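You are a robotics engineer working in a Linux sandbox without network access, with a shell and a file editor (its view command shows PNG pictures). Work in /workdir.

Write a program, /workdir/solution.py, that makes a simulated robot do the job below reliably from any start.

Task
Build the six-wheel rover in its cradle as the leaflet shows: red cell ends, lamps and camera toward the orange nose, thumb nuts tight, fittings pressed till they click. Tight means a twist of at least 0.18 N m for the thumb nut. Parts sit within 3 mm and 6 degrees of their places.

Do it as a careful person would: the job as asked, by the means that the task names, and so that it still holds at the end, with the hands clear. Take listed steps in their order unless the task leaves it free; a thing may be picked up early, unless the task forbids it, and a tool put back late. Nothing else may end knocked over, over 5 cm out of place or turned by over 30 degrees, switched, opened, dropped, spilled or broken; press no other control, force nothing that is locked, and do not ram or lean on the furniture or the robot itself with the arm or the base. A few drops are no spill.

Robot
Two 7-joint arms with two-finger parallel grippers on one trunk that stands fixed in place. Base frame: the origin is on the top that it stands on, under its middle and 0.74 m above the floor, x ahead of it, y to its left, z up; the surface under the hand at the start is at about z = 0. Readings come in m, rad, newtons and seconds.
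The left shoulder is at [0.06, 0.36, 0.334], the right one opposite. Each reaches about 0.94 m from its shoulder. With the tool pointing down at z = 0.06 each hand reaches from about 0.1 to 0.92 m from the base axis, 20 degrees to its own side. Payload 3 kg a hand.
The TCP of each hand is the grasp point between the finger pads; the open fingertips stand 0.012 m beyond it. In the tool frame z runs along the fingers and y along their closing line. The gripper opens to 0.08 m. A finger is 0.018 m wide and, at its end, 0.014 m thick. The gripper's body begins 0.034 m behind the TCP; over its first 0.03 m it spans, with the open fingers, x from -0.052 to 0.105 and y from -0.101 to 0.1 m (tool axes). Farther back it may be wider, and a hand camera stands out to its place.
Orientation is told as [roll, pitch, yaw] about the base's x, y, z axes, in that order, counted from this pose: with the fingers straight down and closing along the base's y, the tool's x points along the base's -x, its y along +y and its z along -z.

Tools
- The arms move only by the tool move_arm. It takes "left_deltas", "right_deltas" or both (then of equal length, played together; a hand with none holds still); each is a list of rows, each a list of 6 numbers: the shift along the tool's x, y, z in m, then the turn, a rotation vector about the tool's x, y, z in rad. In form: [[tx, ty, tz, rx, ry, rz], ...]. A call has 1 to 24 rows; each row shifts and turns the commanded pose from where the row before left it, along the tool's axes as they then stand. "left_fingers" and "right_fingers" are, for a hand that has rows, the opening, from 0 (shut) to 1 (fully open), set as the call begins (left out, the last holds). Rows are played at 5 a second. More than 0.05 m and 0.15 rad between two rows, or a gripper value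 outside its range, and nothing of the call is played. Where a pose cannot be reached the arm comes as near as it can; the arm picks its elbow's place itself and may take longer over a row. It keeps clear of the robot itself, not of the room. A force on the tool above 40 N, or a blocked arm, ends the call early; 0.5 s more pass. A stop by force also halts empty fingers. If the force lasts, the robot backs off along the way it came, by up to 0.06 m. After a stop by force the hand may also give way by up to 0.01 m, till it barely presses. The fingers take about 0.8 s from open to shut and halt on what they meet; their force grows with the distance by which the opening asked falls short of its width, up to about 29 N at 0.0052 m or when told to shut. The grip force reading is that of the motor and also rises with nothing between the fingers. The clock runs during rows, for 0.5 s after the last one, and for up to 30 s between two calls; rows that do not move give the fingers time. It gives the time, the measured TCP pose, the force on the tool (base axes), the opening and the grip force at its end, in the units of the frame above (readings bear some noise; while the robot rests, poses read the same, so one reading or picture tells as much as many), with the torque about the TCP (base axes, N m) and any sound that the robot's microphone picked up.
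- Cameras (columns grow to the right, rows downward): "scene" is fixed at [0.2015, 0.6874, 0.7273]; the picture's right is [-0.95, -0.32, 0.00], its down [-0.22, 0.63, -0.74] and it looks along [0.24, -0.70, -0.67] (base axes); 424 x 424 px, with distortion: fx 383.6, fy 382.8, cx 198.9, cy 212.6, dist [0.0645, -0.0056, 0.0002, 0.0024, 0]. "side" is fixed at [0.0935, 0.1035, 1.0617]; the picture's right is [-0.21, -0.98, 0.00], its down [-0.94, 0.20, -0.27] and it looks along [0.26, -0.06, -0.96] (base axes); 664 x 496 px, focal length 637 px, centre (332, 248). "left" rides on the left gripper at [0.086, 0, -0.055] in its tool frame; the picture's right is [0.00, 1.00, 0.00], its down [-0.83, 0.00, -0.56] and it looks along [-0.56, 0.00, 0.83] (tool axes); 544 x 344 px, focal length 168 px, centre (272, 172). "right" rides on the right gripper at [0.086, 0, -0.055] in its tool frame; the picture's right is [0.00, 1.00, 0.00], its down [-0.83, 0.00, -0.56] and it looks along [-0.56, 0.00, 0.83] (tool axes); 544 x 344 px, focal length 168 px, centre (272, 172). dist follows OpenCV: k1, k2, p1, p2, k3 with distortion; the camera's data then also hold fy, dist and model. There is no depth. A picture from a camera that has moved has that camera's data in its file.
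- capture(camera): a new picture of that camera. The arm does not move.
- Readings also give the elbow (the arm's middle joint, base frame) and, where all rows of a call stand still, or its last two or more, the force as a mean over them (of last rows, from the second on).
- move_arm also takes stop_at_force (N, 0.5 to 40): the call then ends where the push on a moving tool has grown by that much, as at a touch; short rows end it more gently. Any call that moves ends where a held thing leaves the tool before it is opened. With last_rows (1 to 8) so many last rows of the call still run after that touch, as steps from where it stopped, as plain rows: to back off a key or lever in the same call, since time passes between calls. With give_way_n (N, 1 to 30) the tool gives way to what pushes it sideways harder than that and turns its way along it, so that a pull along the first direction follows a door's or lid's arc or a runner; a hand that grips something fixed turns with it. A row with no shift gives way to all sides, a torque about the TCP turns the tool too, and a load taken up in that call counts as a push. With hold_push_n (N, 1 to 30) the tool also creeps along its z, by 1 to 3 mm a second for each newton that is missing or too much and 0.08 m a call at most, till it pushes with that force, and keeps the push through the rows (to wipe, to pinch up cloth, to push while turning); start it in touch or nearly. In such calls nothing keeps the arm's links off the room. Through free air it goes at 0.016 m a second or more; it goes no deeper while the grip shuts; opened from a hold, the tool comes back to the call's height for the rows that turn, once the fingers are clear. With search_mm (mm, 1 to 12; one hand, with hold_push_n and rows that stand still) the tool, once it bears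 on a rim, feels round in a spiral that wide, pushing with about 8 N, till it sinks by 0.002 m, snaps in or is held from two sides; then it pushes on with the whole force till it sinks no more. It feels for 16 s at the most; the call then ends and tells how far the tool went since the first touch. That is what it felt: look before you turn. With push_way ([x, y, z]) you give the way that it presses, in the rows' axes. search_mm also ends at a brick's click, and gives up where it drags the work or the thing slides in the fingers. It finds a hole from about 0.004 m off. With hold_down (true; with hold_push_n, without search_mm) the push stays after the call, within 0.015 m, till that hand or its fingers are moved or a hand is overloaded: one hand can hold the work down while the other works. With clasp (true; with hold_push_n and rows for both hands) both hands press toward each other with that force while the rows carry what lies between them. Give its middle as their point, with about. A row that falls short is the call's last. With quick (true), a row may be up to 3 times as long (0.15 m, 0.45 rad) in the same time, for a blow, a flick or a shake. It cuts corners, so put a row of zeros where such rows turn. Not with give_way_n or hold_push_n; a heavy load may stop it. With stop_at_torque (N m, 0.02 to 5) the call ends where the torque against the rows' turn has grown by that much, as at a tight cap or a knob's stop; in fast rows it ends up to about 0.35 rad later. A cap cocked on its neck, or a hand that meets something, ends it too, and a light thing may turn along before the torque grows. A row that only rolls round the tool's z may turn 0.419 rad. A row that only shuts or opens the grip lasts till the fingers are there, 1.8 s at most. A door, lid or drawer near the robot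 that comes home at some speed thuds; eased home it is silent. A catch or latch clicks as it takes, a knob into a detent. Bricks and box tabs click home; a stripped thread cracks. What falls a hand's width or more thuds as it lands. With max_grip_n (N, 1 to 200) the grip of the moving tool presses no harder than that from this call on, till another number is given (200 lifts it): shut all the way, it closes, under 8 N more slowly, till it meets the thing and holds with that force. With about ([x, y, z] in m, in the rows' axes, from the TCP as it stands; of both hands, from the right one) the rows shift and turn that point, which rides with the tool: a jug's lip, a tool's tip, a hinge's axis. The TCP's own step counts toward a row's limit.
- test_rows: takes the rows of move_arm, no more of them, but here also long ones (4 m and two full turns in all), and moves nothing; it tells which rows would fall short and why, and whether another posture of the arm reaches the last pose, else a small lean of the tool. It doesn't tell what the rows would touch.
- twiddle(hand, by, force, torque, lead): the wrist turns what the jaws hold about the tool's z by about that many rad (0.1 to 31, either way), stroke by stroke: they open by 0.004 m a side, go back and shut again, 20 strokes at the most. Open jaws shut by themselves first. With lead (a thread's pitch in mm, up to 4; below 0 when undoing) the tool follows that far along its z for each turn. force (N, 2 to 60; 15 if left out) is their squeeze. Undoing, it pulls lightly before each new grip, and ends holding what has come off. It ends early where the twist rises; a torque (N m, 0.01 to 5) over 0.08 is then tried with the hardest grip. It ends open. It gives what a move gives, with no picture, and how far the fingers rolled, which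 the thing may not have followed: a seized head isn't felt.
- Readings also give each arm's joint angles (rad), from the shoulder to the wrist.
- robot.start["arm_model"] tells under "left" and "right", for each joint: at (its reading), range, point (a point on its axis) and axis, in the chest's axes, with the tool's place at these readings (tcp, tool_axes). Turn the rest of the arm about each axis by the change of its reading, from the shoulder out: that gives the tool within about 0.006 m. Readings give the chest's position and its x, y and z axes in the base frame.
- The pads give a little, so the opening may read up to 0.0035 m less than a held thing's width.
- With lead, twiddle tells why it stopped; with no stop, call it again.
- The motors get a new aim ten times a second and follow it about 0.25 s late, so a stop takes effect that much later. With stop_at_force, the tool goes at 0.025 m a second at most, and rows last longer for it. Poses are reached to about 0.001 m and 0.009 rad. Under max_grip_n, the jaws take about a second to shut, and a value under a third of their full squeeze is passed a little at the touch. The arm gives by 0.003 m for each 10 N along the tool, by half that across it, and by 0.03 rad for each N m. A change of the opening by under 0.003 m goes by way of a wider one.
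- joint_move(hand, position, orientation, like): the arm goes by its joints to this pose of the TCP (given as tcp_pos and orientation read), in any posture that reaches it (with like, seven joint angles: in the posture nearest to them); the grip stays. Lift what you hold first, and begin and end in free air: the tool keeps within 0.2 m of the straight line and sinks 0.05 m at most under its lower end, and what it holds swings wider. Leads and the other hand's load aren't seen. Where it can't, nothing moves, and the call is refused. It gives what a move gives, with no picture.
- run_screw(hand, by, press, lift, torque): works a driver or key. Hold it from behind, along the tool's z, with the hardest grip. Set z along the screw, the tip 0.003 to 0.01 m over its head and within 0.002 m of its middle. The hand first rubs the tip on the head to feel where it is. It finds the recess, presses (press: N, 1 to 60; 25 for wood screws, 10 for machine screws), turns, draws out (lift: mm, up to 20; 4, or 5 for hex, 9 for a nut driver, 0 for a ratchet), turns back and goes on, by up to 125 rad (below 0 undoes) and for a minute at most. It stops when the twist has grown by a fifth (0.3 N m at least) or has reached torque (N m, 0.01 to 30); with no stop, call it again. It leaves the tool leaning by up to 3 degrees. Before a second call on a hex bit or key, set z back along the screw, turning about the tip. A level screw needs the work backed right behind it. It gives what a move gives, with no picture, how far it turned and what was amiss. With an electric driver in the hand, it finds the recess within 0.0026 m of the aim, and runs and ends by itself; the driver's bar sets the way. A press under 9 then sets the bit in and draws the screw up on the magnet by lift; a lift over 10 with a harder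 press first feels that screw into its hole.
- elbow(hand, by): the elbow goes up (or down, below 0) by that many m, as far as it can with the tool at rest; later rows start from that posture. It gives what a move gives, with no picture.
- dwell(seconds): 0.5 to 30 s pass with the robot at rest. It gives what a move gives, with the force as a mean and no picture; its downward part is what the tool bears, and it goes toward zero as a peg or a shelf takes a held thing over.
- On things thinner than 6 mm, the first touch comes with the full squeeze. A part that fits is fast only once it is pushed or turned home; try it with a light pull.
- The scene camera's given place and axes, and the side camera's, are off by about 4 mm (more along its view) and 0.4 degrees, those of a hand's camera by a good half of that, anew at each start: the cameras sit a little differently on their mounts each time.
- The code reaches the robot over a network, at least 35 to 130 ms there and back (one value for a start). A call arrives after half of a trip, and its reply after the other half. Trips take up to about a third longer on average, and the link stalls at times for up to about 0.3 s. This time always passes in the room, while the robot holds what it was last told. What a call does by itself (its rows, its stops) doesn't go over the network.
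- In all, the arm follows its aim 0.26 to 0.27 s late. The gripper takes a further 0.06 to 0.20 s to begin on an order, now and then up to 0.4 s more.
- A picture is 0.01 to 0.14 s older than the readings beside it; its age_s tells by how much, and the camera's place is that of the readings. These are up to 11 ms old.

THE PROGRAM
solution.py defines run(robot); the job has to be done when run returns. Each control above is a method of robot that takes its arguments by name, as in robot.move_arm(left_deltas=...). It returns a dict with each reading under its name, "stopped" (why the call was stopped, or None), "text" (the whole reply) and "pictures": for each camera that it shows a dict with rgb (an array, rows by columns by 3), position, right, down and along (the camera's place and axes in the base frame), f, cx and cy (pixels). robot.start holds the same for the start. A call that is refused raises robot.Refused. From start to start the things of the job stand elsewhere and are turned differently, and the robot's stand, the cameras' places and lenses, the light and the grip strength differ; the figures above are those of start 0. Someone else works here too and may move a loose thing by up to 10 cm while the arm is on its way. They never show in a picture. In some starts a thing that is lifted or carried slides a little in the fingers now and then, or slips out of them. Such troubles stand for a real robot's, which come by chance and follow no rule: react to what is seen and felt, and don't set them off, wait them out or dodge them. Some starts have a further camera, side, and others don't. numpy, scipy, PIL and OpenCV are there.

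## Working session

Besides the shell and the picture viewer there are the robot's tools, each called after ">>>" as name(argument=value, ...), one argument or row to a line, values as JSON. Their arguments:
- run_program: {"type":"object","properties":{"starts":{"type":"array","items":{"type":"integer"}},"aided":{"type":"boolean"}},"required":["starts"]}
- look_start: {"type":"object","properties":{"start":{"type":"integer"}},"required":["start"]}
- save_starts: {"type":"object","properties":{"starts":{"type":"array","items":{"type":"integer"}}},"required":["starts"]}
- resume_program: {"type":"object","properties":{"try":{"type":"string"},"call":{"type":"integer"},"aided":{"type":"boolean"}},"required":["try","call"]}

Start 0 reads:
time_s: 0.0
left_tcp_pos: [0.6106, 0.3042, 0.376]
left_orientation: [0.0, 0.0, 0.0]
left_ft_force: [-0.3, 0.4, -0.2]
left_wrist_torque: [-0.01, -0.04, 0.01]
left_opening: 0.0799
left_gripper_force: 0.0
left_joint angles: [0.035, -0.012, 0.066, 1.969, 0.0, 1.185, 0.101]
left_elbow: [0.1376, 0.3504, 0.6502]
right_tcp_pos: [0.5166, -0.1495, 0.3595]
right_orientation: [0.0, 0.0, 0.0]
right_ft_force: [-0.1, 0.8, 0.4]
right_wrist_torque: [-0.05, 0.03, 0.0]
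right_opening: 0.0798
right_gripper_force: 0.1
right_joint angles: [0.339, -0.155, 0.089, 2.173, 0.016, 1.122, 0.421]
right_elbow: [0.0879, -0.3401, 0.6586]
chest position: [0.0, -0.0, 0.334]
chest axes: [[1.0, 0.0, 0.0], [0.0, 1.0, 0.0], [0.0, 0.0, 1.0]]
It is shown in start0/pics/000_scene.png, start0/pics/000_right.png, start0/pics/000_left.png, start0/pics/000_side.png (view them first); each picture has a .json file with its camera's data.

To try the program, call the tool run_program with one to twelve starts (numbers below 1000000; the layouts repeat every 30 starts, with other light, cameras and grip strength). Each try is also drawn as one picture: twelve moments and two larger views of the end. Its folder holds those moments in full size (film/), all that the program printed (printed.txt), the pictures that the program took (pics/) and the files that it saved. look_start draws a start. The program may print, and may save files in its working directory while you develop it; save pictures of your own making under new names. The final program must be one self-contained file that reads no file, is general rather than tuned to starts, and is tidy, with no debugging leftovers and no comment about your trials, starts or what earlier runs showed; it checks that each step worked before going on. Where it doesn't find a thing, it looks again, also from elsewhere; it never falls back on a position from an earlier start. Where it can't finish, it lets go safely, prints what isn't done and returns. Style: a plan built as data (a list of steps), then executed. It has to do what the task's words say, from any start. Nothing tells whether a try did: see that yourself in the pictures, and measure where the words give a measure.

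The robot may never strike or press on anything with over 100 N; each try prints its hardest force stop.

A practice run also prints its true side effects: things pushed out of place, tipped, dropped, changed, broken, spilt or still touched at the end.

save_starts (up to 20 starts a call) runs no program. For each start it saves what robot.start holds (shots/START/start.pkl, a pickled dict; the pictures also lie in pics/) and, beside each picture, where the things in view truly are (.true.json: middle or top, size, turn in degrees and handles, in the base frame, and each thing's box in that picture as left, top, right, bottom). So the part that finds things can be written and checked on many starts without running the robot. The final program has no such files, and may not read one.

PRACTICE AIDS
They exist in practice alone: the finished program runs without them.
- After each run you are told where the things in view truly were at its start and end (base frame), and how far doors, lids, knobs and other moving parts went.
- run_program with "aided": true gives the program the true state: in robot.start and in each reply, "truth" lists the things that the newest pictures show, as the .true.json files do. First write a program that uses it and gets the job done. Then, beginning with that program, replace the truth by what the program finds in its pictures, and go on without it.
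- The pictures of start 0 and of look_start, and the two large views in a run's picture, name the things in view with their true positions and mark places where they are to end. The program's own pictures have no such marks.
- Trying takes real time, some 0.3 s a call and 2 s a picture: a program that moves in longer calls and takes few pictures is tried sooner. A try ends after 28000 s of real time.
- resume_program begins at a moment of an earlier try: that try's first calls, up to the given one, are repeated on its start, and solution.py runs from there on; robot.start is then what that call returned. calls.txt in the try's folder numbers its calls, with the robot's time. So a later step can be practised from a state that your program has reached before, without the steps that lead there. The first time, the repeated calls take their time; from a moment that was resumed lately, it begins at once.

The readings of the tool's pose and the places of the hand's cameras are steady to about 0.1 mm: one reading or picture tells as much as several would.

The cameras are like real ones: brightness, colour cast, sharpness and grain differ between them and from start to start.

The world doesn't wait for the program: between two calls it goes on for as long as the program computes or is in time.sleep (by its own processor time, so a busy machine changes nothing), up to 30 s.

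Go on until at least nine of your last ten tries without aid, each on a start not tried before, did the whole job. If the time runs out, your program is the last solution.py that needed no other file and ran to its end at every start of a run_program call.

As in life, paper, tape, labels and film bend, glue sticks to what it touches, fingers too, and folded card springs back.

```bash
cd /workdir; ls -laR . | head -50; nproc; free -g; python3 -c "import cv2, scipy, numpy; print(cv2.__version__, scipy.__version__, numpy.__version__)"; pip list 2>/dev/null
```

```text
.:
total 16
drwxr-xr-x  4 agent agent 4096 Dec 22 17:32 .
drwxr-xr-x 22 root  root  4096 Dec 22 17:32 ..
drwxr-xr-x  2 agent agent 4096 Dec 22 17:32 pics
drwxr-xr-x  3 agent agent 4096 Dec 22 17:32 start0

./pics:
total 8
drwxr-xr-x 2 agent agent 4096 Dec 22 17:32 .
drwxr-xr-x 4 agent agent 4096 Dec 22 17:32 ..

./start0:
total 12
drwxr-xr-x 3 agent agent 4096 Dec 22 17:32 .
drwxr-xr-x 4 agent agent 4096 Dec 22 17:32 ..
drwxr-xr-x 2 agent agent 4096 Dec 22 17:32 pics

./start0/pics:
total 1276
drwxr-xr-x 2 agent agent   4096 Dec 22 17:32 .
drwxr-xr-x 3 agent agent   4096 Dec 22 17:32 ..
-rw-r--r-- 1 agent agent    194 Jan  1  1970 000_left.json
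-rw-r--r-- 1 agent agent 225039 Jan  1  1970 000_left.png
-rw-r--r-- 1 agent agent    196 Jan  1  1970 000_right.json
-rw-r--r-- 1 agent agent 254624 Jan  1  1970 000_right.png
-rw-r--r-- 1 agent agent    276 Jan  1  1970 000_scene.json
-rw-r--r-- 1 agent agent 273042 Jan  1  1970 000_scene.png
-rw-r--r-- 1 agent agent    198 Jan  1  1970 000_side.json
-rw-r--r-- 1 agent agent 521958 Jan  1  1970 000_side.png
2
               total        used        free      shared  buff/cache   available
Mem:               3           0           3           0           0           3
Swap:              0           0           0
4.12.0 1.16.1 2.3.5
```

View /workdir/start0/pics/000_scene.png

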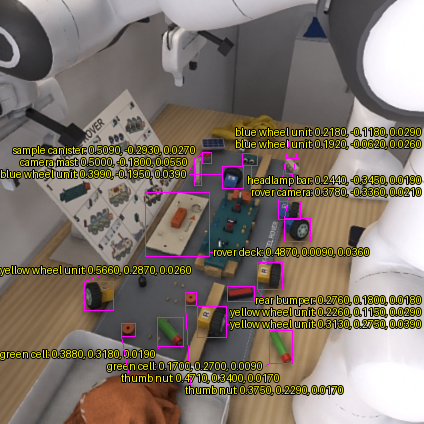

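View /workdir/start0/pics/000_side.png

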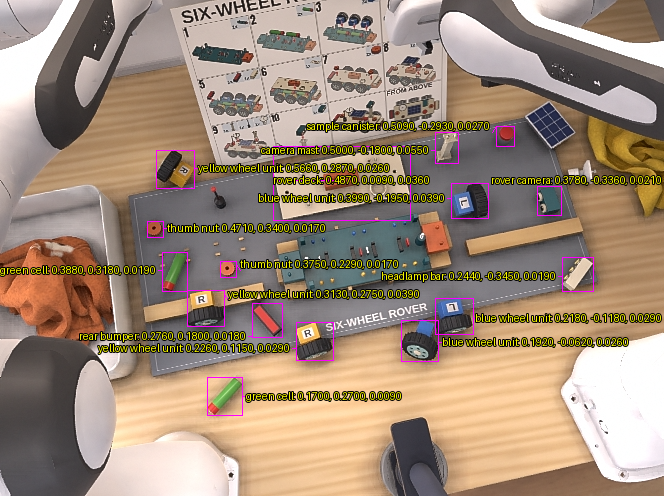

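View /workdir/start0/pics/000_left.png

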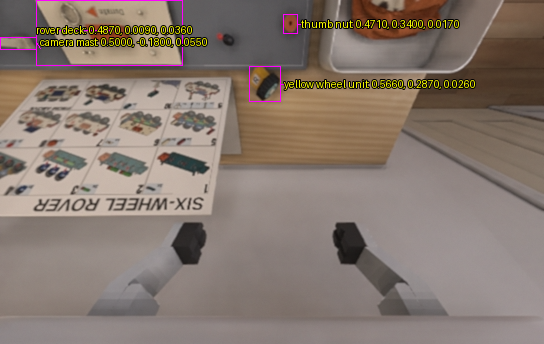

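View /workdir/start0/pics/000_right.png

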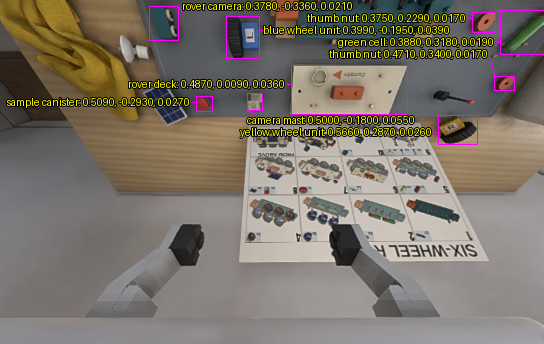

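>>> save_starts(
  starts=[0,1,2,3,4,5,6,7,8,9,10,11,12,13,14,15,16,17,18,19],
)

```text
shots/0: start.pkl, pics/000_scene.true.json, pics/000_right.true.json, pics/000_left.true.json, pics/000_side.true.json
shots/1: start.pkl, pics/000_scene.true.json, pics/000_right.true.json, pics/000_left.true.json, pics/000_side.true.json
shots/2: start.pkl, pics/000_scene.true.json, pics/000_right.true.json, pics/000_left.true.json, pics/000_side.true.json
shots/3: start.pkl, pics/000_scene.true.json, pics/000_right.true.json, pics/000_left.true.json, pics/000_side.true.json
shots/4: start.pkl, pics/000_scene.true.json, pics/000_right.true.json, pics/000_left.true.json, pics/000_side.true.json
shots/5: start.pkl, pics/000_scene.true.json, pics/000_right.true.json, pics/000_left.true.json, pics/000_side.true.json
shots/6: start.pkl, pics/000_scene.true.json, pics/000_right.true.json, pics/000_left.true.json, pics/000_side.true.json
shots/7: start.pkl, pics/000_scene.true.json, pics/000_right.true.json, pics/000_left.true.json, pics/000_side.true.json
shots/8: start.pkl, pics/000_scene.true.json, pics/000_right.true.json, pics/000_left.true.json, pics/000_side.true.json
shots/9: start.pkl, pics/000_scene.true.json, pics/000_right.true.json, pics/000_left.true.json, pics/000_side.true.json
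shots/10: start.pkl, pics/000_scene.true.json, pics/000_right.true.json, pics/000_left.true.json, pics/000_side.true.json
shots/11: start.pkl, pics/000_scene.true.json, pics/000_right.true.json, pics/000_left.true.json, pics/000_side.true.json
shots/12: start.pkl, pics/000_scene.true.json, pics/000_right.true.json, pics/000_left.true.json, pics/000_side.true.json
shots/13: start.pkl, pics/000_scene.true.json, pics/000_right.true.json, pics/000_left.true.json, pics/000_side.true.json
shots/14: start.pkl, pics/000_scene.true.json, pics/000_right.true.json, pics/000_left.true.json, pics/000_side.true.json
shots/15: start.pkl, pics/000_scene.true.json, pics/000_right.true.json, pics/000_left.true.json, pics/000_side.true.json
shots/16: start.pkl, pics/000_scene.true.json, pics/000_right.true.json, pics/000_left.true.json, pics/000_side.true.json
shots/17: start.pkl, pics/000_scene.true.json, pics/000_right.true.json, pics/000_left.true.json, pics/000_side.true.json
shots/18: start.pkl, pics/000_scene.true.json, pics/000_right.true.json, pics/000_left.true.json, pics/000_side.true.json
shots/19: start.pkl, pics/000_scene.true.json, pics/000_right.true.json, pics/000_left.true.json, pics/000_side.true.json
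```

```bash
cd /workdir; cat start0/pics/*.json; ls -R shots | head -40; python3 -V; python3 -m pip list 2>/dev/null | head -50; which gcc g++ cc
```

```text
{"position": [0.5243, 0.303, 0.4295], "right": [-0.0009, 1.0, 0.0002], "down": [0.8273, 0.0007, 0.5617], "along": [0.5617, 0.0007, -0.8273], "f": 167.6, "cx": 272.0, "cy": 172.0, "age_s": 0.056}{"position": [0.4299, -0.1502, 0.4117], "right": [-0.0012, 1.0, -0.0001], "down": [0.8272, 0.001, 0.5619], "along": [0.5619, 0.0005, -0.8272], "f": 167.6, "cx": 272.0, "cy": 172.0, "age_s": 0.037}{"position": [0.2015, 0.6874, 0.7273], "right": [-0.9458, -0.3247, 0.0], "down": [-0.2176, 0.634, -0.7421], "along": [0.2409, -0.7019, -0.6703], "f": 383.6, "cx": 198.9, "cy": 212.6, "fy": 382.8, "dist": [0.0645, -0.0056, 0.0002, 0.0024, 0], "model": "radial", "age_s": 0.126}{"position": [0.0935, 0.1035, 1.0617], "right": [-0.2081, -0.9781, 0.0], "down": [-0.9429, 0.2006, -0.2657], "along": [0.2599, -0.0553, -0.964], "f": 637.2, "cx": 332.0, "cy": 248.0, "age_s": 0.123}shots:
0
1
10
11
12
13
14
15
16
17
18
19
2
3
4
5
6
7
8
9

shots/0:
pics
start.pkl

shots/0/pics:
000_left.json
000_left.png
000_left.true.json
000_right.json
000_right.png
000_right.true.json
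000_scene.json
000_scene.png
000_scene.true.json
000_side.json
000_side.png
000_side.true.json

Python 3.13.15which: no gcc in (/usr/local/sbin:/usr/local/bin:/usr/sbin:/usr/bin:/sbin:/bin)
which: no g++ in (/usr/local/sbin:/usr/local/bin:/usr/sbin:/usr/bin:/sbin:/bin)
which: no cc in (/usr/local/sbin:/usr/local/bin:/usr/sbin:/usr/bin:/sbin:/bin)
```

```bash
cd /workdir; cat shots/0/pics/000_side.true.json; echo; cat shots/0/pics/000_right.true.json; echo; python3 -c "
import pickle
d=pickle.load(open('shots/0/start.pkl','rb'))
for k,v in d.items():
    if k=='pictures':
        for c,p in v.items(): print(c,{a:(b.shape if a=='rgb' else b) for a,b in p.items()})
    else: print(k,':',v)
"; ls $(python3 -c "import numpy,os;print(os.path.dirname(os.path.dirname(numpy.__file__)))")
```

```text
{"time_s": 0.0, "things": [{"name": "rover deck", "centre": [0.487, 0.009, 0.036], "size": [0.224, 0.094, 0.035], "yaw": -90.0, "tilt": 0, "foot_top_z": [0.018, 0.053], "box": [273, 146, 410, 220]}, {"name": "sample canister", "centre": [0.509, -0.293, 0.027], "size": [0.025, 0.025, 0.033], "yaw": 164.0, "tilt": 0, "foot_top_z": [0.01, 0.043], "box": [496, 126, 514, 146]}, {"name": "green cell", "centre": [0.388, 0.318, 0.019], "size": [0.065, 0.018, 0.018], "yaw": 149.0, "tilt": 9, "foot_top_z": [0.009, 0.029], "box": [162, 252, 187, 291]}, {"name": "green cell", "centre": [0.17, 0.27, 0.009], "size": [0.065, 0.018, 0.018], "yaw": 127.0, "tilt": 9, "foot_top_z": [-0.001, 0.019], "box": [207, 377, 242, 415]}, {"name": "yellow wheel unit", "centre": [0.566, 0.287, 0.026], "size": [0.058, 0.049, 0.058], "yaw": 148.0, "tilt": 33, "foot_top_z": [-0.019, 0.071], "box": [156, 150, 194, 188]}, {"name": "yellow wheel unit", "centre": [0.313, 0.275, 0.039], "size": [0.058, 0.049, 0.058], "yaw":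 -90.0, "tilt": 0, "foot_top_z": [0.01, 0.068], "box": [187, 290, 224, 326]}, {"name": "yellow wheel unit", "centre": [0.226, 0.115, 0.029], "size": [0.058, 0.049, 0.058], "yaw": -84.0, "tilt": 9, "foot_top_z": [-0.005, 0.062], "box": [296, 322, 333, 360]}, {"name": "blue wheel unit", "centre": [0.192, -0.062, 0.026], "size": [0.058, 0.049, 0.058], "yaw": -9.0, "tilt": 82, "foot_top_z": [-0.014, 0.065], "box": [401, 320, 438, 361]}, {"name": "blue wheel unit", "centre": [0.399, -0.195, 0.039], "size": [0.058, 0.049, 0.058], "yaw": -178.0, "tilt": 9, "foot_top_z": [0.005, 0.072], "box": [451, 183, 488, 218]}, {"name": "blue wheel unit", "centre": [0.218, -0.118, 0.029], "size": [0.058, 0.049, 0.058], "yaw": 89.0, "tilt": 9, "foot_top_z": [-0.005, 0.062], "box": [435, 298, 473, 334]}, {"name": "headlamp bar", "centre": [0.244, -0.345, 0.019], "size": [0.018, 0.056, 0.018], "yaw": 39.0, "tilt": 0, "foot_top_z": [0.01, 0.028], "box": [562, 257, 593, 291]}, {"name": "rear bumper", "centre": [0.276, 0.18, 0.018], "size": [0.018, 0.056, 0.016], "yaw": -60.0, "tilt": 0, "foot_top_z": [0.01, 0.026], "box": [252, 303, 282, 337]}, {"name": "thumb nut", "centre": [0.471, 0.34, 0.017], "size": [0.025, 0.025, 0.014], "yaw": -23.0, "tilt": 0, "foot_top_z": [0.01, 0.024], "box": [147, 221, 163, 237]}, {"name": "thumb nut", "centre": [0.375, 0.229, 0.017], "size": [0.025, 0.025, 0.014], "yaw": -10.0, "tilt": 0, "foot_top_z": [0.01, 0.024], "box": [220, 261, 236, 277]}, {"name": "camera mast", "centre": [0.5, -0.18, 0.055], "size": [0.024, 0.018, 0.09], "yaw": -90.0, "tilt": 0, "foot_top_z": [0.01, 0.1], "box": [435, 132, 458, 163]}, {"name": "rover camera", "centre": [0.378, -0.336, 0.021], "size": [0.024, 0.042, 0.022], "yaw": 92.0, "tilt": 0, "foot_top_z": [0.01, 0.032], "box": [537, 186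, 561, 215]}]}
{"time_s": 0.0, "things": [{"name": "rover deck", "centre": [0.487, 0.009, 0.036], "size": [0.224, 0.094, 0.035], "yaw": -90.0, "tilt": 0, "foot_top_z": [0.018, 0.053], "box": [291, 65, 407, 114]}, {"name": "sample canister", "centre": [0.509, -0.293, 0.027], "size": [0.025, 0.025, 0.033], "yaw": 164.0, "tilt": 0, "foot_top_z": [0.01, 0.043], "box": [196, 96, 212, 111]}, {"name": "green cell", "centre": [0.388, 0.318, 0.019], "size": [0.065, 0.018, 0.018], "yaw": 149.0, "tilt": 9, "foot_top_z": [0.009, 0.029], "box": [500, 10, 544, 54]}, {"name": "green cell", "centre": [0.17, 0.27, 0.009], "size": [0.065, 0.018, 0.018], "yaw": 127.0, "tilt": 9, "foot_top_z": [-0.001, 0.019]}, {"name": "yellow wheel unit", "centre": [0.566, 0.287, 0.026], "size": [0.058, 0.049, 0.058], "yaw": 148.0, "tilt": 33, "foot_top_z": [-0.019, 0.071], "box": [438, 115, 477, 144]}, {"name": "yellow wheel unit", "centre": [0.313, 0.275, 0.039], "size": [0.058, 0.049, 0.058], "yaw": -90.0, "tilt": 0, "foot_top_z": [0.01, 0.068]}, {"name": "yellow wheel unit", "centre": [0.226, 0.115, 0.029], "size": [0.058, 0.049, 0.058], "yaw": -84.0, "tilt": 9, "foot_top_z": [-0.005, 0.062]}, {"name": "blue wheel unit", "centre": [0.192, -0.062, 0.026], "size": [0.058, 0.049, 0.058], "yaw": -9.0, "tilt": 82, "foot_top_z": [-0.014, 0.065]}, {"name": "blue wheel unit", "centre": [0.399, -0.195, 0.039], "size": [0.058, 0.049, 0.058], "yaw": -178.0, "tilt": 9, "foot_top_z": [0.005, 0.072], "box": [226, 16, 259, 58]}, {"name": "blue wheel unit", "centre": [0.218, -0.118, 0.029], "size": [0.058, 0.049, 0.058], "yaw": 89.0, "tilt": 9, "foot_top_z": [-0.005, 0.062]}, {"name": "headlamp bar", "centre": [0.244, -0.345, 0.019], "size": [0.018, 0.056, 0.018], "yaw": 39.0, "tilt": 0, "foot_top_z": [0.01, 0.028]},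 {"name": "rear bumper", "centre": [0.276, 0.18, 0.018], "size": [0.018, 0.056, 0.016], "yaw": -60.0, "tilt": 0, "foot_top_z": [0.01, 0.026]}, {"name": "thumb nut", "centre": [0.471, 0.34, 0.017], "size": [0.025, 0.025, 0.014], "yaw": -23.0, "tilt": 0, "foot_top_z": [0.01, 0.024], "box": [494, 76, 514, 90]}, {"name": "thumb nut", "centre": [0.375, 0.229, 0.017], "size": [0.025, 0.025, 0.014], "yaw": -10.0, "tilt": 0, "foot_top_z": [0.01, 0.024], "box": [472, 12, 495, 32]}, {"name": "camera mast", "centre": [0.5, -0.18, 0.055], "size": [0.024, 0.018, 0.09], "yaw": -90.0, "tilt": 0, "foot_top_z": [0.01, 0.1], "box": [247, 93, 262, 110]}, {"name": "rover camera", "centre": [0.378, -0.336, 0.021], "size": [0.024, 0.042, 0.022], "yaw": 92.0, "tilt": 0, "foot_top_z": [0.01, 0.032], "box": [149, 6, 178, 40]}]}
stopped : None
text : time_s: 0.0
left_tcp_pos: [0.6106, 0.3042, 0.376]
left_orientation: [0.0, 0.0, 0.0]
left_ft_force: [-0.3, 0.4, -0.2]
left_wrist_torque: [-0.01, -0.04, 0.01]
left_opening: 0.0799
left_gripper_force: 0.0
left_joint angles: [0.035, -0.012, 0.066, 1.969, 0.0, 1.185, 0.101]
left_elbow: [0.1376, 0.3504, 0.6502]
right_tcp_pos: [0.5166, -0.1495, 0.3595]
right_orientation: [0.0, 0.0, 0.0]
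right_ft_force: [-0.1, 0.8, 0.4]
right_wrist_torque: [-0.05, 0.03, 0.0]
right_opening: 0.0798
right_gripper_force: 0.1
right_joint angles: [0.339, -0.155, 0.089, 2.173, 0.016, 1.122, 0.421]
right_elbow: [0.0879, -0.3401, 0.6586]
chest position: [0.0, -0.0, 0.334]
chest axes: [[1.0, 0.0, 0.0], [0.0, 1.0, 0.0], [0.0, 0.0, 1.0]]
time_s : 0.0
left_tcp_pos : [0.6106, 0.3042, 0.376]
left_orientation : [0.0, 0.0, 0.0]
left_ft_force : [-0.3, 0.4, -0.2]
left_wrist_torque : [-0.01, -0.04, 0.01]
left_opening : 0.0799
left_gripper_force : 0.0
left_joint angles : [0.035, -0.012, 0.066, 1.969, 0.0, 1.185, 0.101]
left_elbow : [0.1376, 0.3504, 0.6502]
right_tcp_pos : [0.5166, -0.1495, 0.3595]
right_orientation : [0.0, 0.0, 0.0]
right_ft_force : [-0.1, 0.8, 0.4]
right_wrist_torque : [-0.05, 0.03, 0.0]
right_opening : 0.0798
right_gripper_force : 0.1
right_joint angles : [0.339, -0.155, 0.089, 2.173, 0.016, 1.122, 0.421]
right_elbow : [0.0879, -0.3401, 0.6586]
chest position : [0.0, -0.0, 0.334]
chest axes : [[1.0, 0.0, 0.0], [0.0, 1.0, 0.0], [0.0, 0.0, 1.0]]
scene {'position': array([0.2015, 0.6874, 0.7273]), 'right': array([-0.9458, -0.3247,  0.    ]), 'down': array([-0.2176,  0.634 , -0.7421]), 'along': array([ 0.2409, -0.7019, -0.6703]), 'f': 383.6, 'cx': 198.9, 'cy': 212.6, 'fy': 382.8, 'dist': array([ 0.0645, -0.0056,  0.0002,  0.0024,  0.    ]), 'model': 'radial', 'age_s': 0.126, 'rgb': (424, 424, 3)}
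right {'position': array([ 0.4299, -0.1502,  0.4117]), 'right': array([-1.2e-03,  1.0e+00, -1.0e-04]), 'down': array([0.8272, 0.001 , 0.5619]), 'along': array([ 5.619e-01,  5.000e-04, -8.272e-01]), 'f': 167.6, 'cx': 272.0, 'cy': 172.0, 'age_s': 0.037, 'rgb': (344, 544, 3)}
left {'position': array([0.5243, 0.303 , 0.4295]), 'right': array([-9.e-04,  1.e+00,  2.e-04]), 'down': array([8.273e-01, 7.000e-04, 5.617e-01]), 'along': array([ 5.617e-01,  7.000e-04, -8.273e-01]), 'f': 167.6, 'cx': 272.0, 'cy': 172.0, 'age_s': 0.056, 'rgb': (344, 544, 3)}
side {'position': array([0.0935, 0.1035, 1.0617]), 'right': array([-0.2081, -0.9781,  0.    ]), 'down': array([-0.9429,  0.2006, -0.2657]), 'along': array([ 0.2599, -0.0553, -0.964 ]), 'f': 637.2, 'cx': 332.0, 'cy': 248.0, 'age_s': 0.123, 'rgb': (496, 664, 3)}
arm_model : {'left': {'at': [0.03508, -0.01222, 0.06562, 1.96873, 0.00087, 1.18508, 0.10053], 'range': [[-2.86234, 2.86234], [-1.72788, 1.72788], [-2.86234, 2.86234], [0.10472, 3.03687], [-2.86234, 2.86234], [-0.57596, 3.12414], [-3.64774, 2.07694]], 'point': [[0.06, 0.36, 0.0], [0.06, 0.36, 0.0], [0.0561, 0.3601, 0.316], [0.1382, 0.3518, 0.317], [0.5231, 0.3129, 0.249], [0.5231, 0.3129, 0.249], [0.6106, 0.3041, 0.142]], 'axis': [[0.0, 0.0, -1.0], [0.0351, 0.9994, 0.0], [0.0122, -0.0004, -0.9999], [0.1007, 0.9949, 0.0008], [-0.9218, 0.093, 0.3762], [0.1004, 0.995, 0.0001], [0.0, -0.0001, 1.0]], 'slides': [False, False, False, False, False, False, False], 'tcp': [0.6106, 0.3041, 0.042], 'tool_axes': [[-1.0, 0.0001, 0.0], [0.0001, 1.0, 0.0001], [0.0, 0.0001, -1.0]]}, 'right': {'at': [0.33947, -0.15481, 0.08831, 2.17381, 0.01518, 1.1219, 0.4201], 'range': [[-2.86234, 2.86234], [-1.72788, 1.72788], [-2.86234, 2.86234], [0.10472, 3.03687], [-2.86234, 2.86234], [-0.57596, 3.12414],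 [-3.64774, 2.07694]], 'point': [[0.06, -0.36, 0.0], [0.06, -0.36, 0.0], [0.0141, -0.3762, 0.3123], [0.0882, -0.3423, 0.3249], [0.4363, -0.1855, 0.2326], [0.4363, -0.1855, 0.2326], [0.5166, -0.1496, 0.1256]], 'axis': [[0.0, 0.0, 1.0], [-0.3329, 0.943, 0.0], [-0.1453, -0.0513, 0.9881], [-0.4138, 0.9103, -0.0136], [0.8226, 0.3675, -0.4339], [-0.4078, 0.9131, 0.0001], [0.0, 0.0001, -1.0]], 'slides': [False, False, False, False, False, False, False], 'tcp': [0.5166, -0.1496, 0.0256], 'tool_axes': [[-1.0, 0.0, 0.0], [0.0, 1.0, 0.0001], [0.0, 0.0001, -1.0]]}}
OpenGL
PIL
__pycache__
absl
absl_py-2.2.2.dist-info
etils
etils-1.12.0.dist-info
fsspec
fsspec-2024.12.0.dist-info
glfw
glfw-2.10.0.dist-info
importlib_resources
importlib_resources-6.4.4.dist-info
mujoco
mujoco-3.10.0.dist-info
mujoco.libs
numpy
numpy-2.3.5.dist-info
numpy.libs
pillow-12.3.0.dist-info
pillow.libs
pyopengl-3.1.10.dist-info
scipy
scipy-1.16.1.dist-info
scipy.libs
typing_extensions-4.15.0.dist-info
typing_extensions.py
zipp
zipp-3.21.0.dist-info
```

>>> save_starts(
  starts=[20,21,22,23,24,25,26,27,28,29],
)

```text
shots/20: start.pkl, pics/000_scene.true.json, pics/000_right.true.json, pics/000_left.true.json, pics/000_side.true.json
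shots/21: start.pkl, pics/000_scene.true.json, pics/000_right.true.json, pics/000_left.true.json, pics/000_side.true.json
shots/22: start.pkl, pics/000_scene.true.json, pics/000_right.true.json, pics/000_left.true.json, pics/000_side.true.json
shots/23: start.pkl, pics/000_scene.true.json, pics/000_right.true.json, pics/000_left.true.json, pics/000_side.true.json
shots/24: start.pkl, pics/000_scene.true.json, pics/000_right.true.json, pics/000_left.true.json, pics/000_side.true.json
shots/25: start.pkl, pics/000_scene.true.json, pics/000_right.true.json, pics/000_left.true.json, pics/000_side.true.json
shots/26: start.pkl, pics/000_scene.true.json, pics/000_right.true.json, pics/000_left.true.json, pics/000_side.true.json
shots/27: start.pkl, pics/000_scene.true.json, pics/000_right.true.json, pics/000_left.true.json, pics/000_side.true.json
shots/28: start.pkl, pics/000_scene.true.json, pics/000_right.true.json, pics/000_left.true.json, pics/000_side.true.json
shots/29: start.pkl, pics/000_scene.true.json, pics/000_right.true.json, pics/000_left.true.json, pics/000_side.true.json
```

```bash
cd /workdir; mkdir -p v tools; cat > tools/sheet.py <<'E'
import pickle, json, glob, numpy as np, cv2
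from PIL import Image
for s in range(30):
    d=pickle.load(open(f'shots/{s}/start.pkl','rb'))
    p=d['pictures']
    print(s, d['left_tcp_pos'], d['right_tcp_pos'], d['chest position'], [round(x,3) for x in d['arm_model']['left']['point'][0]], {c:(q['rgb'].shape[:2],q['f'], np.round(q['position'],2).tolist() if c in('scene','side') else '', q.get('model')) for c,q in p.items()})
E
python3 tools/sheet.py
python3 - <<'E'
import pickle,cv2
d=pickle.load(open('/workdir/shots/0/start.pkl','rb'))
im=d['pictures']['side']['rgb']
cv2.imwrite('/workdir/v/s0_side.png',cv2.resize(im[:,:,::-1],None,fx=2.5,fy=2.5,interpolation=cv2.INTER_CUBIC))
E
```

```text
0 [0.6106, 0.3042, 0.376] [0.5166, -0.1495, 0.3595] [0.0, -0.0, 0.334] [0.06, 0.36, 0.0] {'scene': ((424, 424), 383.6, [0.2, 0.69, 0.73], 'radial'), 'right': ((344, 544), 167.6, '', None), 'left': ((344, 544), 167.6, '', None), 'side': ((496, 664), 637.2, [0.09, 0.1, 1.06], None)}
1 [0.5806, 0.2882, 0.3002] [0.6217, -0.2948, 0.3242] [-0.0, 0.0001, 0.3341] [0.06, 0.36, 0.0] {'scene': ((424, 424), 450.5, [0.14, 0.78, 0.72], 'radial'), 'right': ((344, 544), 167.6, '', None), 'left': ((344, 544), 167.6, '', None), 'side': ((496, 664), 631.4, [0.02, 0.06, 1.09], None)}
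2 [0.5178, 0.313, 0.3255] [0.5642, -0.1275, 0.3129] [0.0, -0.0001, 0.3339] [0.06, 0.36, 0.0] {'scene': ((424, 424), 399.1, [0.06, 0.71, 0.8], 'radial'), 'right': ((344, 544), 167.6, '', None), 'left': ((344, 544), 167.6, '', None), 'side': ((496, 664), 585.5, [-0.04, 0.08, 1.06], None)}
3 [0.6389, 0.2631, 0.2865] [0.6285, -0.3006, 0.2765] [0.0001, -0.0001, 0.3339] [0.06, 0.36, 0.0] {'scene': ((424, 424), 520.2, [0.26, -0.78, 0.82], 'radial'), 'right': ((344, 544), 167.6, '', None), 'left': ((344, 544), 167.6, '', None), 'side': ((496, 664), 602.4, [0.06, 0.71, 0.64], None)}
4 [0.4375, 0.2699, 0.359] [0.4948, -0.1789, 0.346] [-0.0002, 0.0001, 0.334] [0.06, 0.36, 0.0] {'scene': ((424, 424), 463.5, [0.13, -0.78, 0.65], 'radial'), 'right': ((344, 544), 167.6, '', None), 'left': ((344, 544), 167.6, '', None), 'side': ((496, 664), 604.0, [0.01, -0.01, 1.1], None)}
5 [0.6095, 0.1776, 0.3468] [0.5571, -0.3527, 0.2969] [0.0001, 0.0001, 0.3339] [0.06, 0.36, 0.0] {'scene': ((424, 424), 456.8, [0.28, -0.81, 0.84], 'radial'), 'right': ((344, 544), 167.6, '', None), 'left': ((344, 544), 167.6, '', None), 'side': ((496, 664), 602.8, [0.06, 0.01, 1.14], None)}
6 [0.5419, 0.1402, 0.2995] [0.49, -0.3874, 0.3539] [-0.0001, -0.0001, 0.334] [0.06, 0.36, 0.0] {'scene': ((424, 424), 451.0, [0.12, 0.69, 0.65], 'radial'), 'right': ((344, 544), 167.6, '', None), 'left': ((344, 544), 167.6, '', None), 'side': ((496, 664), 578.6, [-0.01, 0.03, 1.05], None)}
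7 [0.551, 0.0984, 0.291] [0.5156, -0.4019, 0.3728] [-0.0001, 0.0001, 0.3341] [0.06, 0.36, 0.0] {'scene': ((424, 424), 463.5, [0.09, 0.73, 0.69], 'radial'), 'right': ((344, 544), 167.6, '', None), 'left': ((344, 544), 167.6, '', None), 'side': ((496, 664), 638.9, [-0.03, 0.09, 1.1], None)}
8 [0.5075, 0.2997, 0.3256] [0.5537, -0.0834, 0.3457] [-0.0001, -0.0, 0.3339] [0.06, 0.36, 0.0] {'scene': ((424, 424), 508.1, [0.12, 0.72, 0.82], 'radial'), 'right': ((344, 544), 167.6, '', None), 'left': ((344, 544), 167.6, '', None), 'side': ((496, 664), 681.0, [-0.04, -0.05, 1.08], None)}
9 [0.5466, 0.2972, 0.3625] [0.5332, -0.2078, 0.3771] [0.0, -0.0, 0.334] [0.06, 0.36, 0.0] {'scene': ((424, 424), 589.5, [0.34, -1.11, 0.82], 'radial'), 'right': ((344, 544), 167.6, '', None), 'left': ((344, 544), 167.6, '', None), 'side': ((496, 664), 681.4, [0.04, 0.11, 1.1], None)}
10 [0.6468, 0.2606, 0.3465] [0.5115, -0.1477, 0.3311] [-0.0002, -0.0001, 0.3339] [0.06, 0.36, 0.0] {'scene': ((424, 424), 374.4, [0.09, 0.75, 0.76], 'radial'), 'right': ((344, 544), 167.6, '', None), 'left': ((344, 544), 167.6, '', None), 'side': ((496, 664), 597.8, [-0.06, 0.08, 1.09], None)}
11 [0.5745, 0.3647, 0.3079] [0.518, -0.1936, 0.3419] [0.0001, -0.0, 0.3339] [0.06, 0.36, 0.0] {'scene': ((424, 424), 502.2, [0.05, -0.76, 0.65], 'radial'), 'right': ((344, 544), 167.6, '', None), 'left': ((344, 544), 167.6, '', None), 'side': ((496, 664), 675.0, [0.02, 0.05, 1.09], None)}
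12 [0.5091, 0.1546, 0.3463] [0.4479, -0.2675, 0.3438] [0.0002, -0.0, 0.334] [0.06, 0.36, 0.0] {'scene': ((424, 424), 408.3, [0.1, -0.79, 0.78], 'radial'), 'right': ((344, 544), 167.6, '', None), 'left': ((344, 544), 167.6, '', None), 'side': ((496, 664), 595.8, [-0.05, 0.01, 1.1], None)}
13 [0.6102, 0.2696, 0.3611] [0.6108, -0.2406, 0.307] [0.0001, 0.0, 0.334] [0.06, 0.36, 0.0] {'scene': ((424, 424), 525.0, [0.03, -0.87, 0.7], 'radial'), 'right': ((344, 544), 167.6, '', None), 'left': ((344, 544), 167.6, '', None), 'side': ((496, 664), 590.8, [-0.07, 0.06, 1.11], None)}
14 [0.5002, 0.4005, 0.3339] [0.4818, -0.056, 0.356] [-0.0, 0.0002, 0.334] [0.06, 0.36, 0.0] {'scene': ((424, 424), 447.7, [-0.06, 0.03, 1.09], 'radial'), 'right': ((344, 544), 167.6, '', None), 'left': ((344, 544), 167.6, '', None), 'side': ((496, 664), 632.8, [0.52, -0.35, 1.41], None)}
15 [0.6022, 0.3117, 0.3109] [0.4766, -0.0911, 0.3694] [-0.0002, -0.0, 0.3341] [0.06, 0.36, 0.0] {'scene': ((424, 424), 576.9, [0.25, -0.59, 0.92], 'radial'), 'right': ((344, 544), 167.6, '', None), 'left': ((344, 544), 167.6, '', None), 'side': ((496, 664), 681.4, [0.09, 0.08, 1.14], None)}
16 [0.5544, 0.1912, 0.3715] [0.5195, -0.2291, 0.3194] [-0.0, -0.0001, 0.3339] [0.06, 0.36, 0.0] {'scene': ((424, 424), 458.1, [0.15, -0.83, 0.75], 'radial'), 'right': ((344, 544), 167.6, '', None), 'left': ((344, 544), 167.6, '', None), 'side': ((496, 664), 622.0, [0.06, -0.05, 1.1], None)}
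17 [0.5176, 0.428, 0.2839] [0.5942, -0.1001, 0.3056] [-0.0001, 0.0002, 0.334] [0.06, 0.36, 0.0] {'scene': ((424, 424), 501.8, [0.11, 0.87, 0.76], 'radial'), 'right': ((344, 544), 167.6, '', None), 'left': ((344, 544), 167.6, '', None), 'side': ((496, 664), 612.0, [0.0, -0.06, 1.13], None)}
18 [0.516, 0.3382, 0.3633] [0.6338, -0.1955, 0.3695] [-0.0, 0.0001, 0.3341] [0.06, 0.36, 0.0] {'scene': ((424, 424), 458.2, [0.06, -0.79, 0.65], 'radial'), 'right': ((344, 544), 167.6, '', None), 'left': ((344, 544), 167.6, '', None), 'side': ((496, 664), 472.9, [-0.03, 0.1, 1.09], None)}
19 [0.5615, 0.3313, 0.2695] [0.6436, -0.1923, 0.302] [0.0001, 0.0001, 0.334] [0.06, 0.36, 0.0] {'scene': ((424, 424), 501.2, [0.34, -0.71, 0.82], 'radial'), 'right': ((344, 544), 167.6, '', None), 'left': ((344, 544), 167.6, '', None), 'side': ((496, 664), 681.4, [-0.04, 0.01, 1.43], None)}
20 [0.5181, 0.3218, 0.3086] [0.573, -0.3599, 0.3083] [0.0001, -0.0, 0.334] [0.06, 0.36, 0.0] {'scene': ((424, 424), 521.6, [0.04, 0.71, 0.85], 'radial'), 'right': ((344, 544), 167.6, '', None), 'left': ((344, 544), 167.6, '', None), 'side': ((496, 664), 541.3, [0.25, -0.12, 1.14], None)}
21 [0.482, 0.2476, 0.3576] [0.5959, -0.2699, 0.3269] [-0.0, -0.0, 0.334] [0.06, 0.36, 0.0] {'scene': ((424, 424), 480.0, [0.24, 0.75, 0.82], 'radial'), 'right': ((344, 544), 167.6, '', None), 'left': ((344, 544), 167.6, '', None), 'side': ((496, 664), 644.5, [0.09, -0.01, 1.13], None)}
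22 [0.5734, 0.1277, 0.3489] [0.4315, -0.3184, 0.3523] [-0.0002, 0.0001, 0.3338] [0.06, 0.36, 0.0] {'scene': ((424, 424), 589.5, [0.36, 1.06, 0.84], 'radial'), 'right': ((344, 544), 167.6, '', None), 'left': ((344, 544), 167.6, '', None), 'side': ((496, 664), 575.0, [-0.04, 0.11, 1.08], None)}
23 [0.6346, 0.2861, 0.2767] [0.5145, -0.201, 0.338] [0.0001, -0.0, 0.334] [0.06, 0.36, 0.0] {'scene': ((424, 424), 557.3, [0.09, -0.69, 0.83], 'radial'), 'right': ((344, 544), 167.6, '', None), 'left': ((344, 544), 167.6, '', None), 'side': ((496, 664), 587.3, [0.24, 0.13, 1.14], None)}
24 [0.5556, 0.3486, 0.2751] [0.5025, -0.1268, 0.369] [0.0001, 0.0001, 0.334] [0.06, 0.36, 0.0] {'scene': ((424, 424), 527.9, [0.05, 0.8, 0.78], 'radial'), 'right': ((344, 544), 167.6, '', None), 'left': ((344, 544), 167.6, '', None), 'side': ((496, 664), 675.2, [-0.01, 0.07, 1.16], None)}
25 [0.4869, 0.1702, 0.33] [0.4712, -0.2836, 0.3287] [-0.0001, -0.0, 0.3341] [0.06, 0.36, 0.0] {'scene': ((424, 424), 489.3, [0.1, 0.64, 0.79], 'radial'), 'right': ((344, 544), 167.6, '', None), 'left': ((344, 544), 167.6, '', None), 'side': ((496, 664), 681.4, [0.08, -0.13, 1.11], None)}
26 [0.6326, 0.2744, 0.2957] [0.5345, -0.2025, 0.2849] [-0.0001, -0.0001, 0.3341] [0.06, 0.36, 0.0] {'scene': ((424, 424), 471.8, [0.12, -0.79, 0.64], 'radial'), 'right': ((344, 544), 167.6, '', None), 'left': ((344, 544), 167.6, '', None), 'side': ((496, 664), 556.3, [-0.08, 0.02, 1.07], None)}
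27 [0.5553, -0.0715, 0.3091] [0.3965, -0.4013, 0.3407] [0.0, -0.0, 0.334] [0.06, 0.36, 0.0] {'scene': ((424, 424), 159.0, [-0.1, -0.02, 0.89], 'radial'), 'right': ((344, 544), 167.6, '', None), 'left': ((344, 544), 167.6, '', None), 'side': ((496, 664), 567.5, [0.13, -0.14, 1.13], None)}
28 [0.5609, 0.3121, 0.2746] [0.4935, -0.2168, 0.3768] [0.0001, 0.0001, 0.3339] [0.06, 0.36, 0.0] {'scene': ((424, 424), 438.6, [0.03, 0.81, 0.74], 'radial'), 'right': ((344, 544), 167.6, '', None), 'left': ((344, 544), 167.6, '', None), 'side': ((496, 664), 681.4, [-0.12, -0.0, 1.1], None)}
29 [0.6118, 0.0117, 0.2948] [0.5419, -0.4391, 0.286] [-0.0, -0.0, 0.3339] [0.06, 0.36, 0.0] {'scene': ((424, 424), 447.2, [0.29, -0.85, 0.76], 'radial'), 'right': ((344, 544), 167.6, '', None), 'left': ((344, 544), 167.6, '', None), 'side': ((496, 664), 507.3, [0.06, 0.03, 1.09], None)}
```

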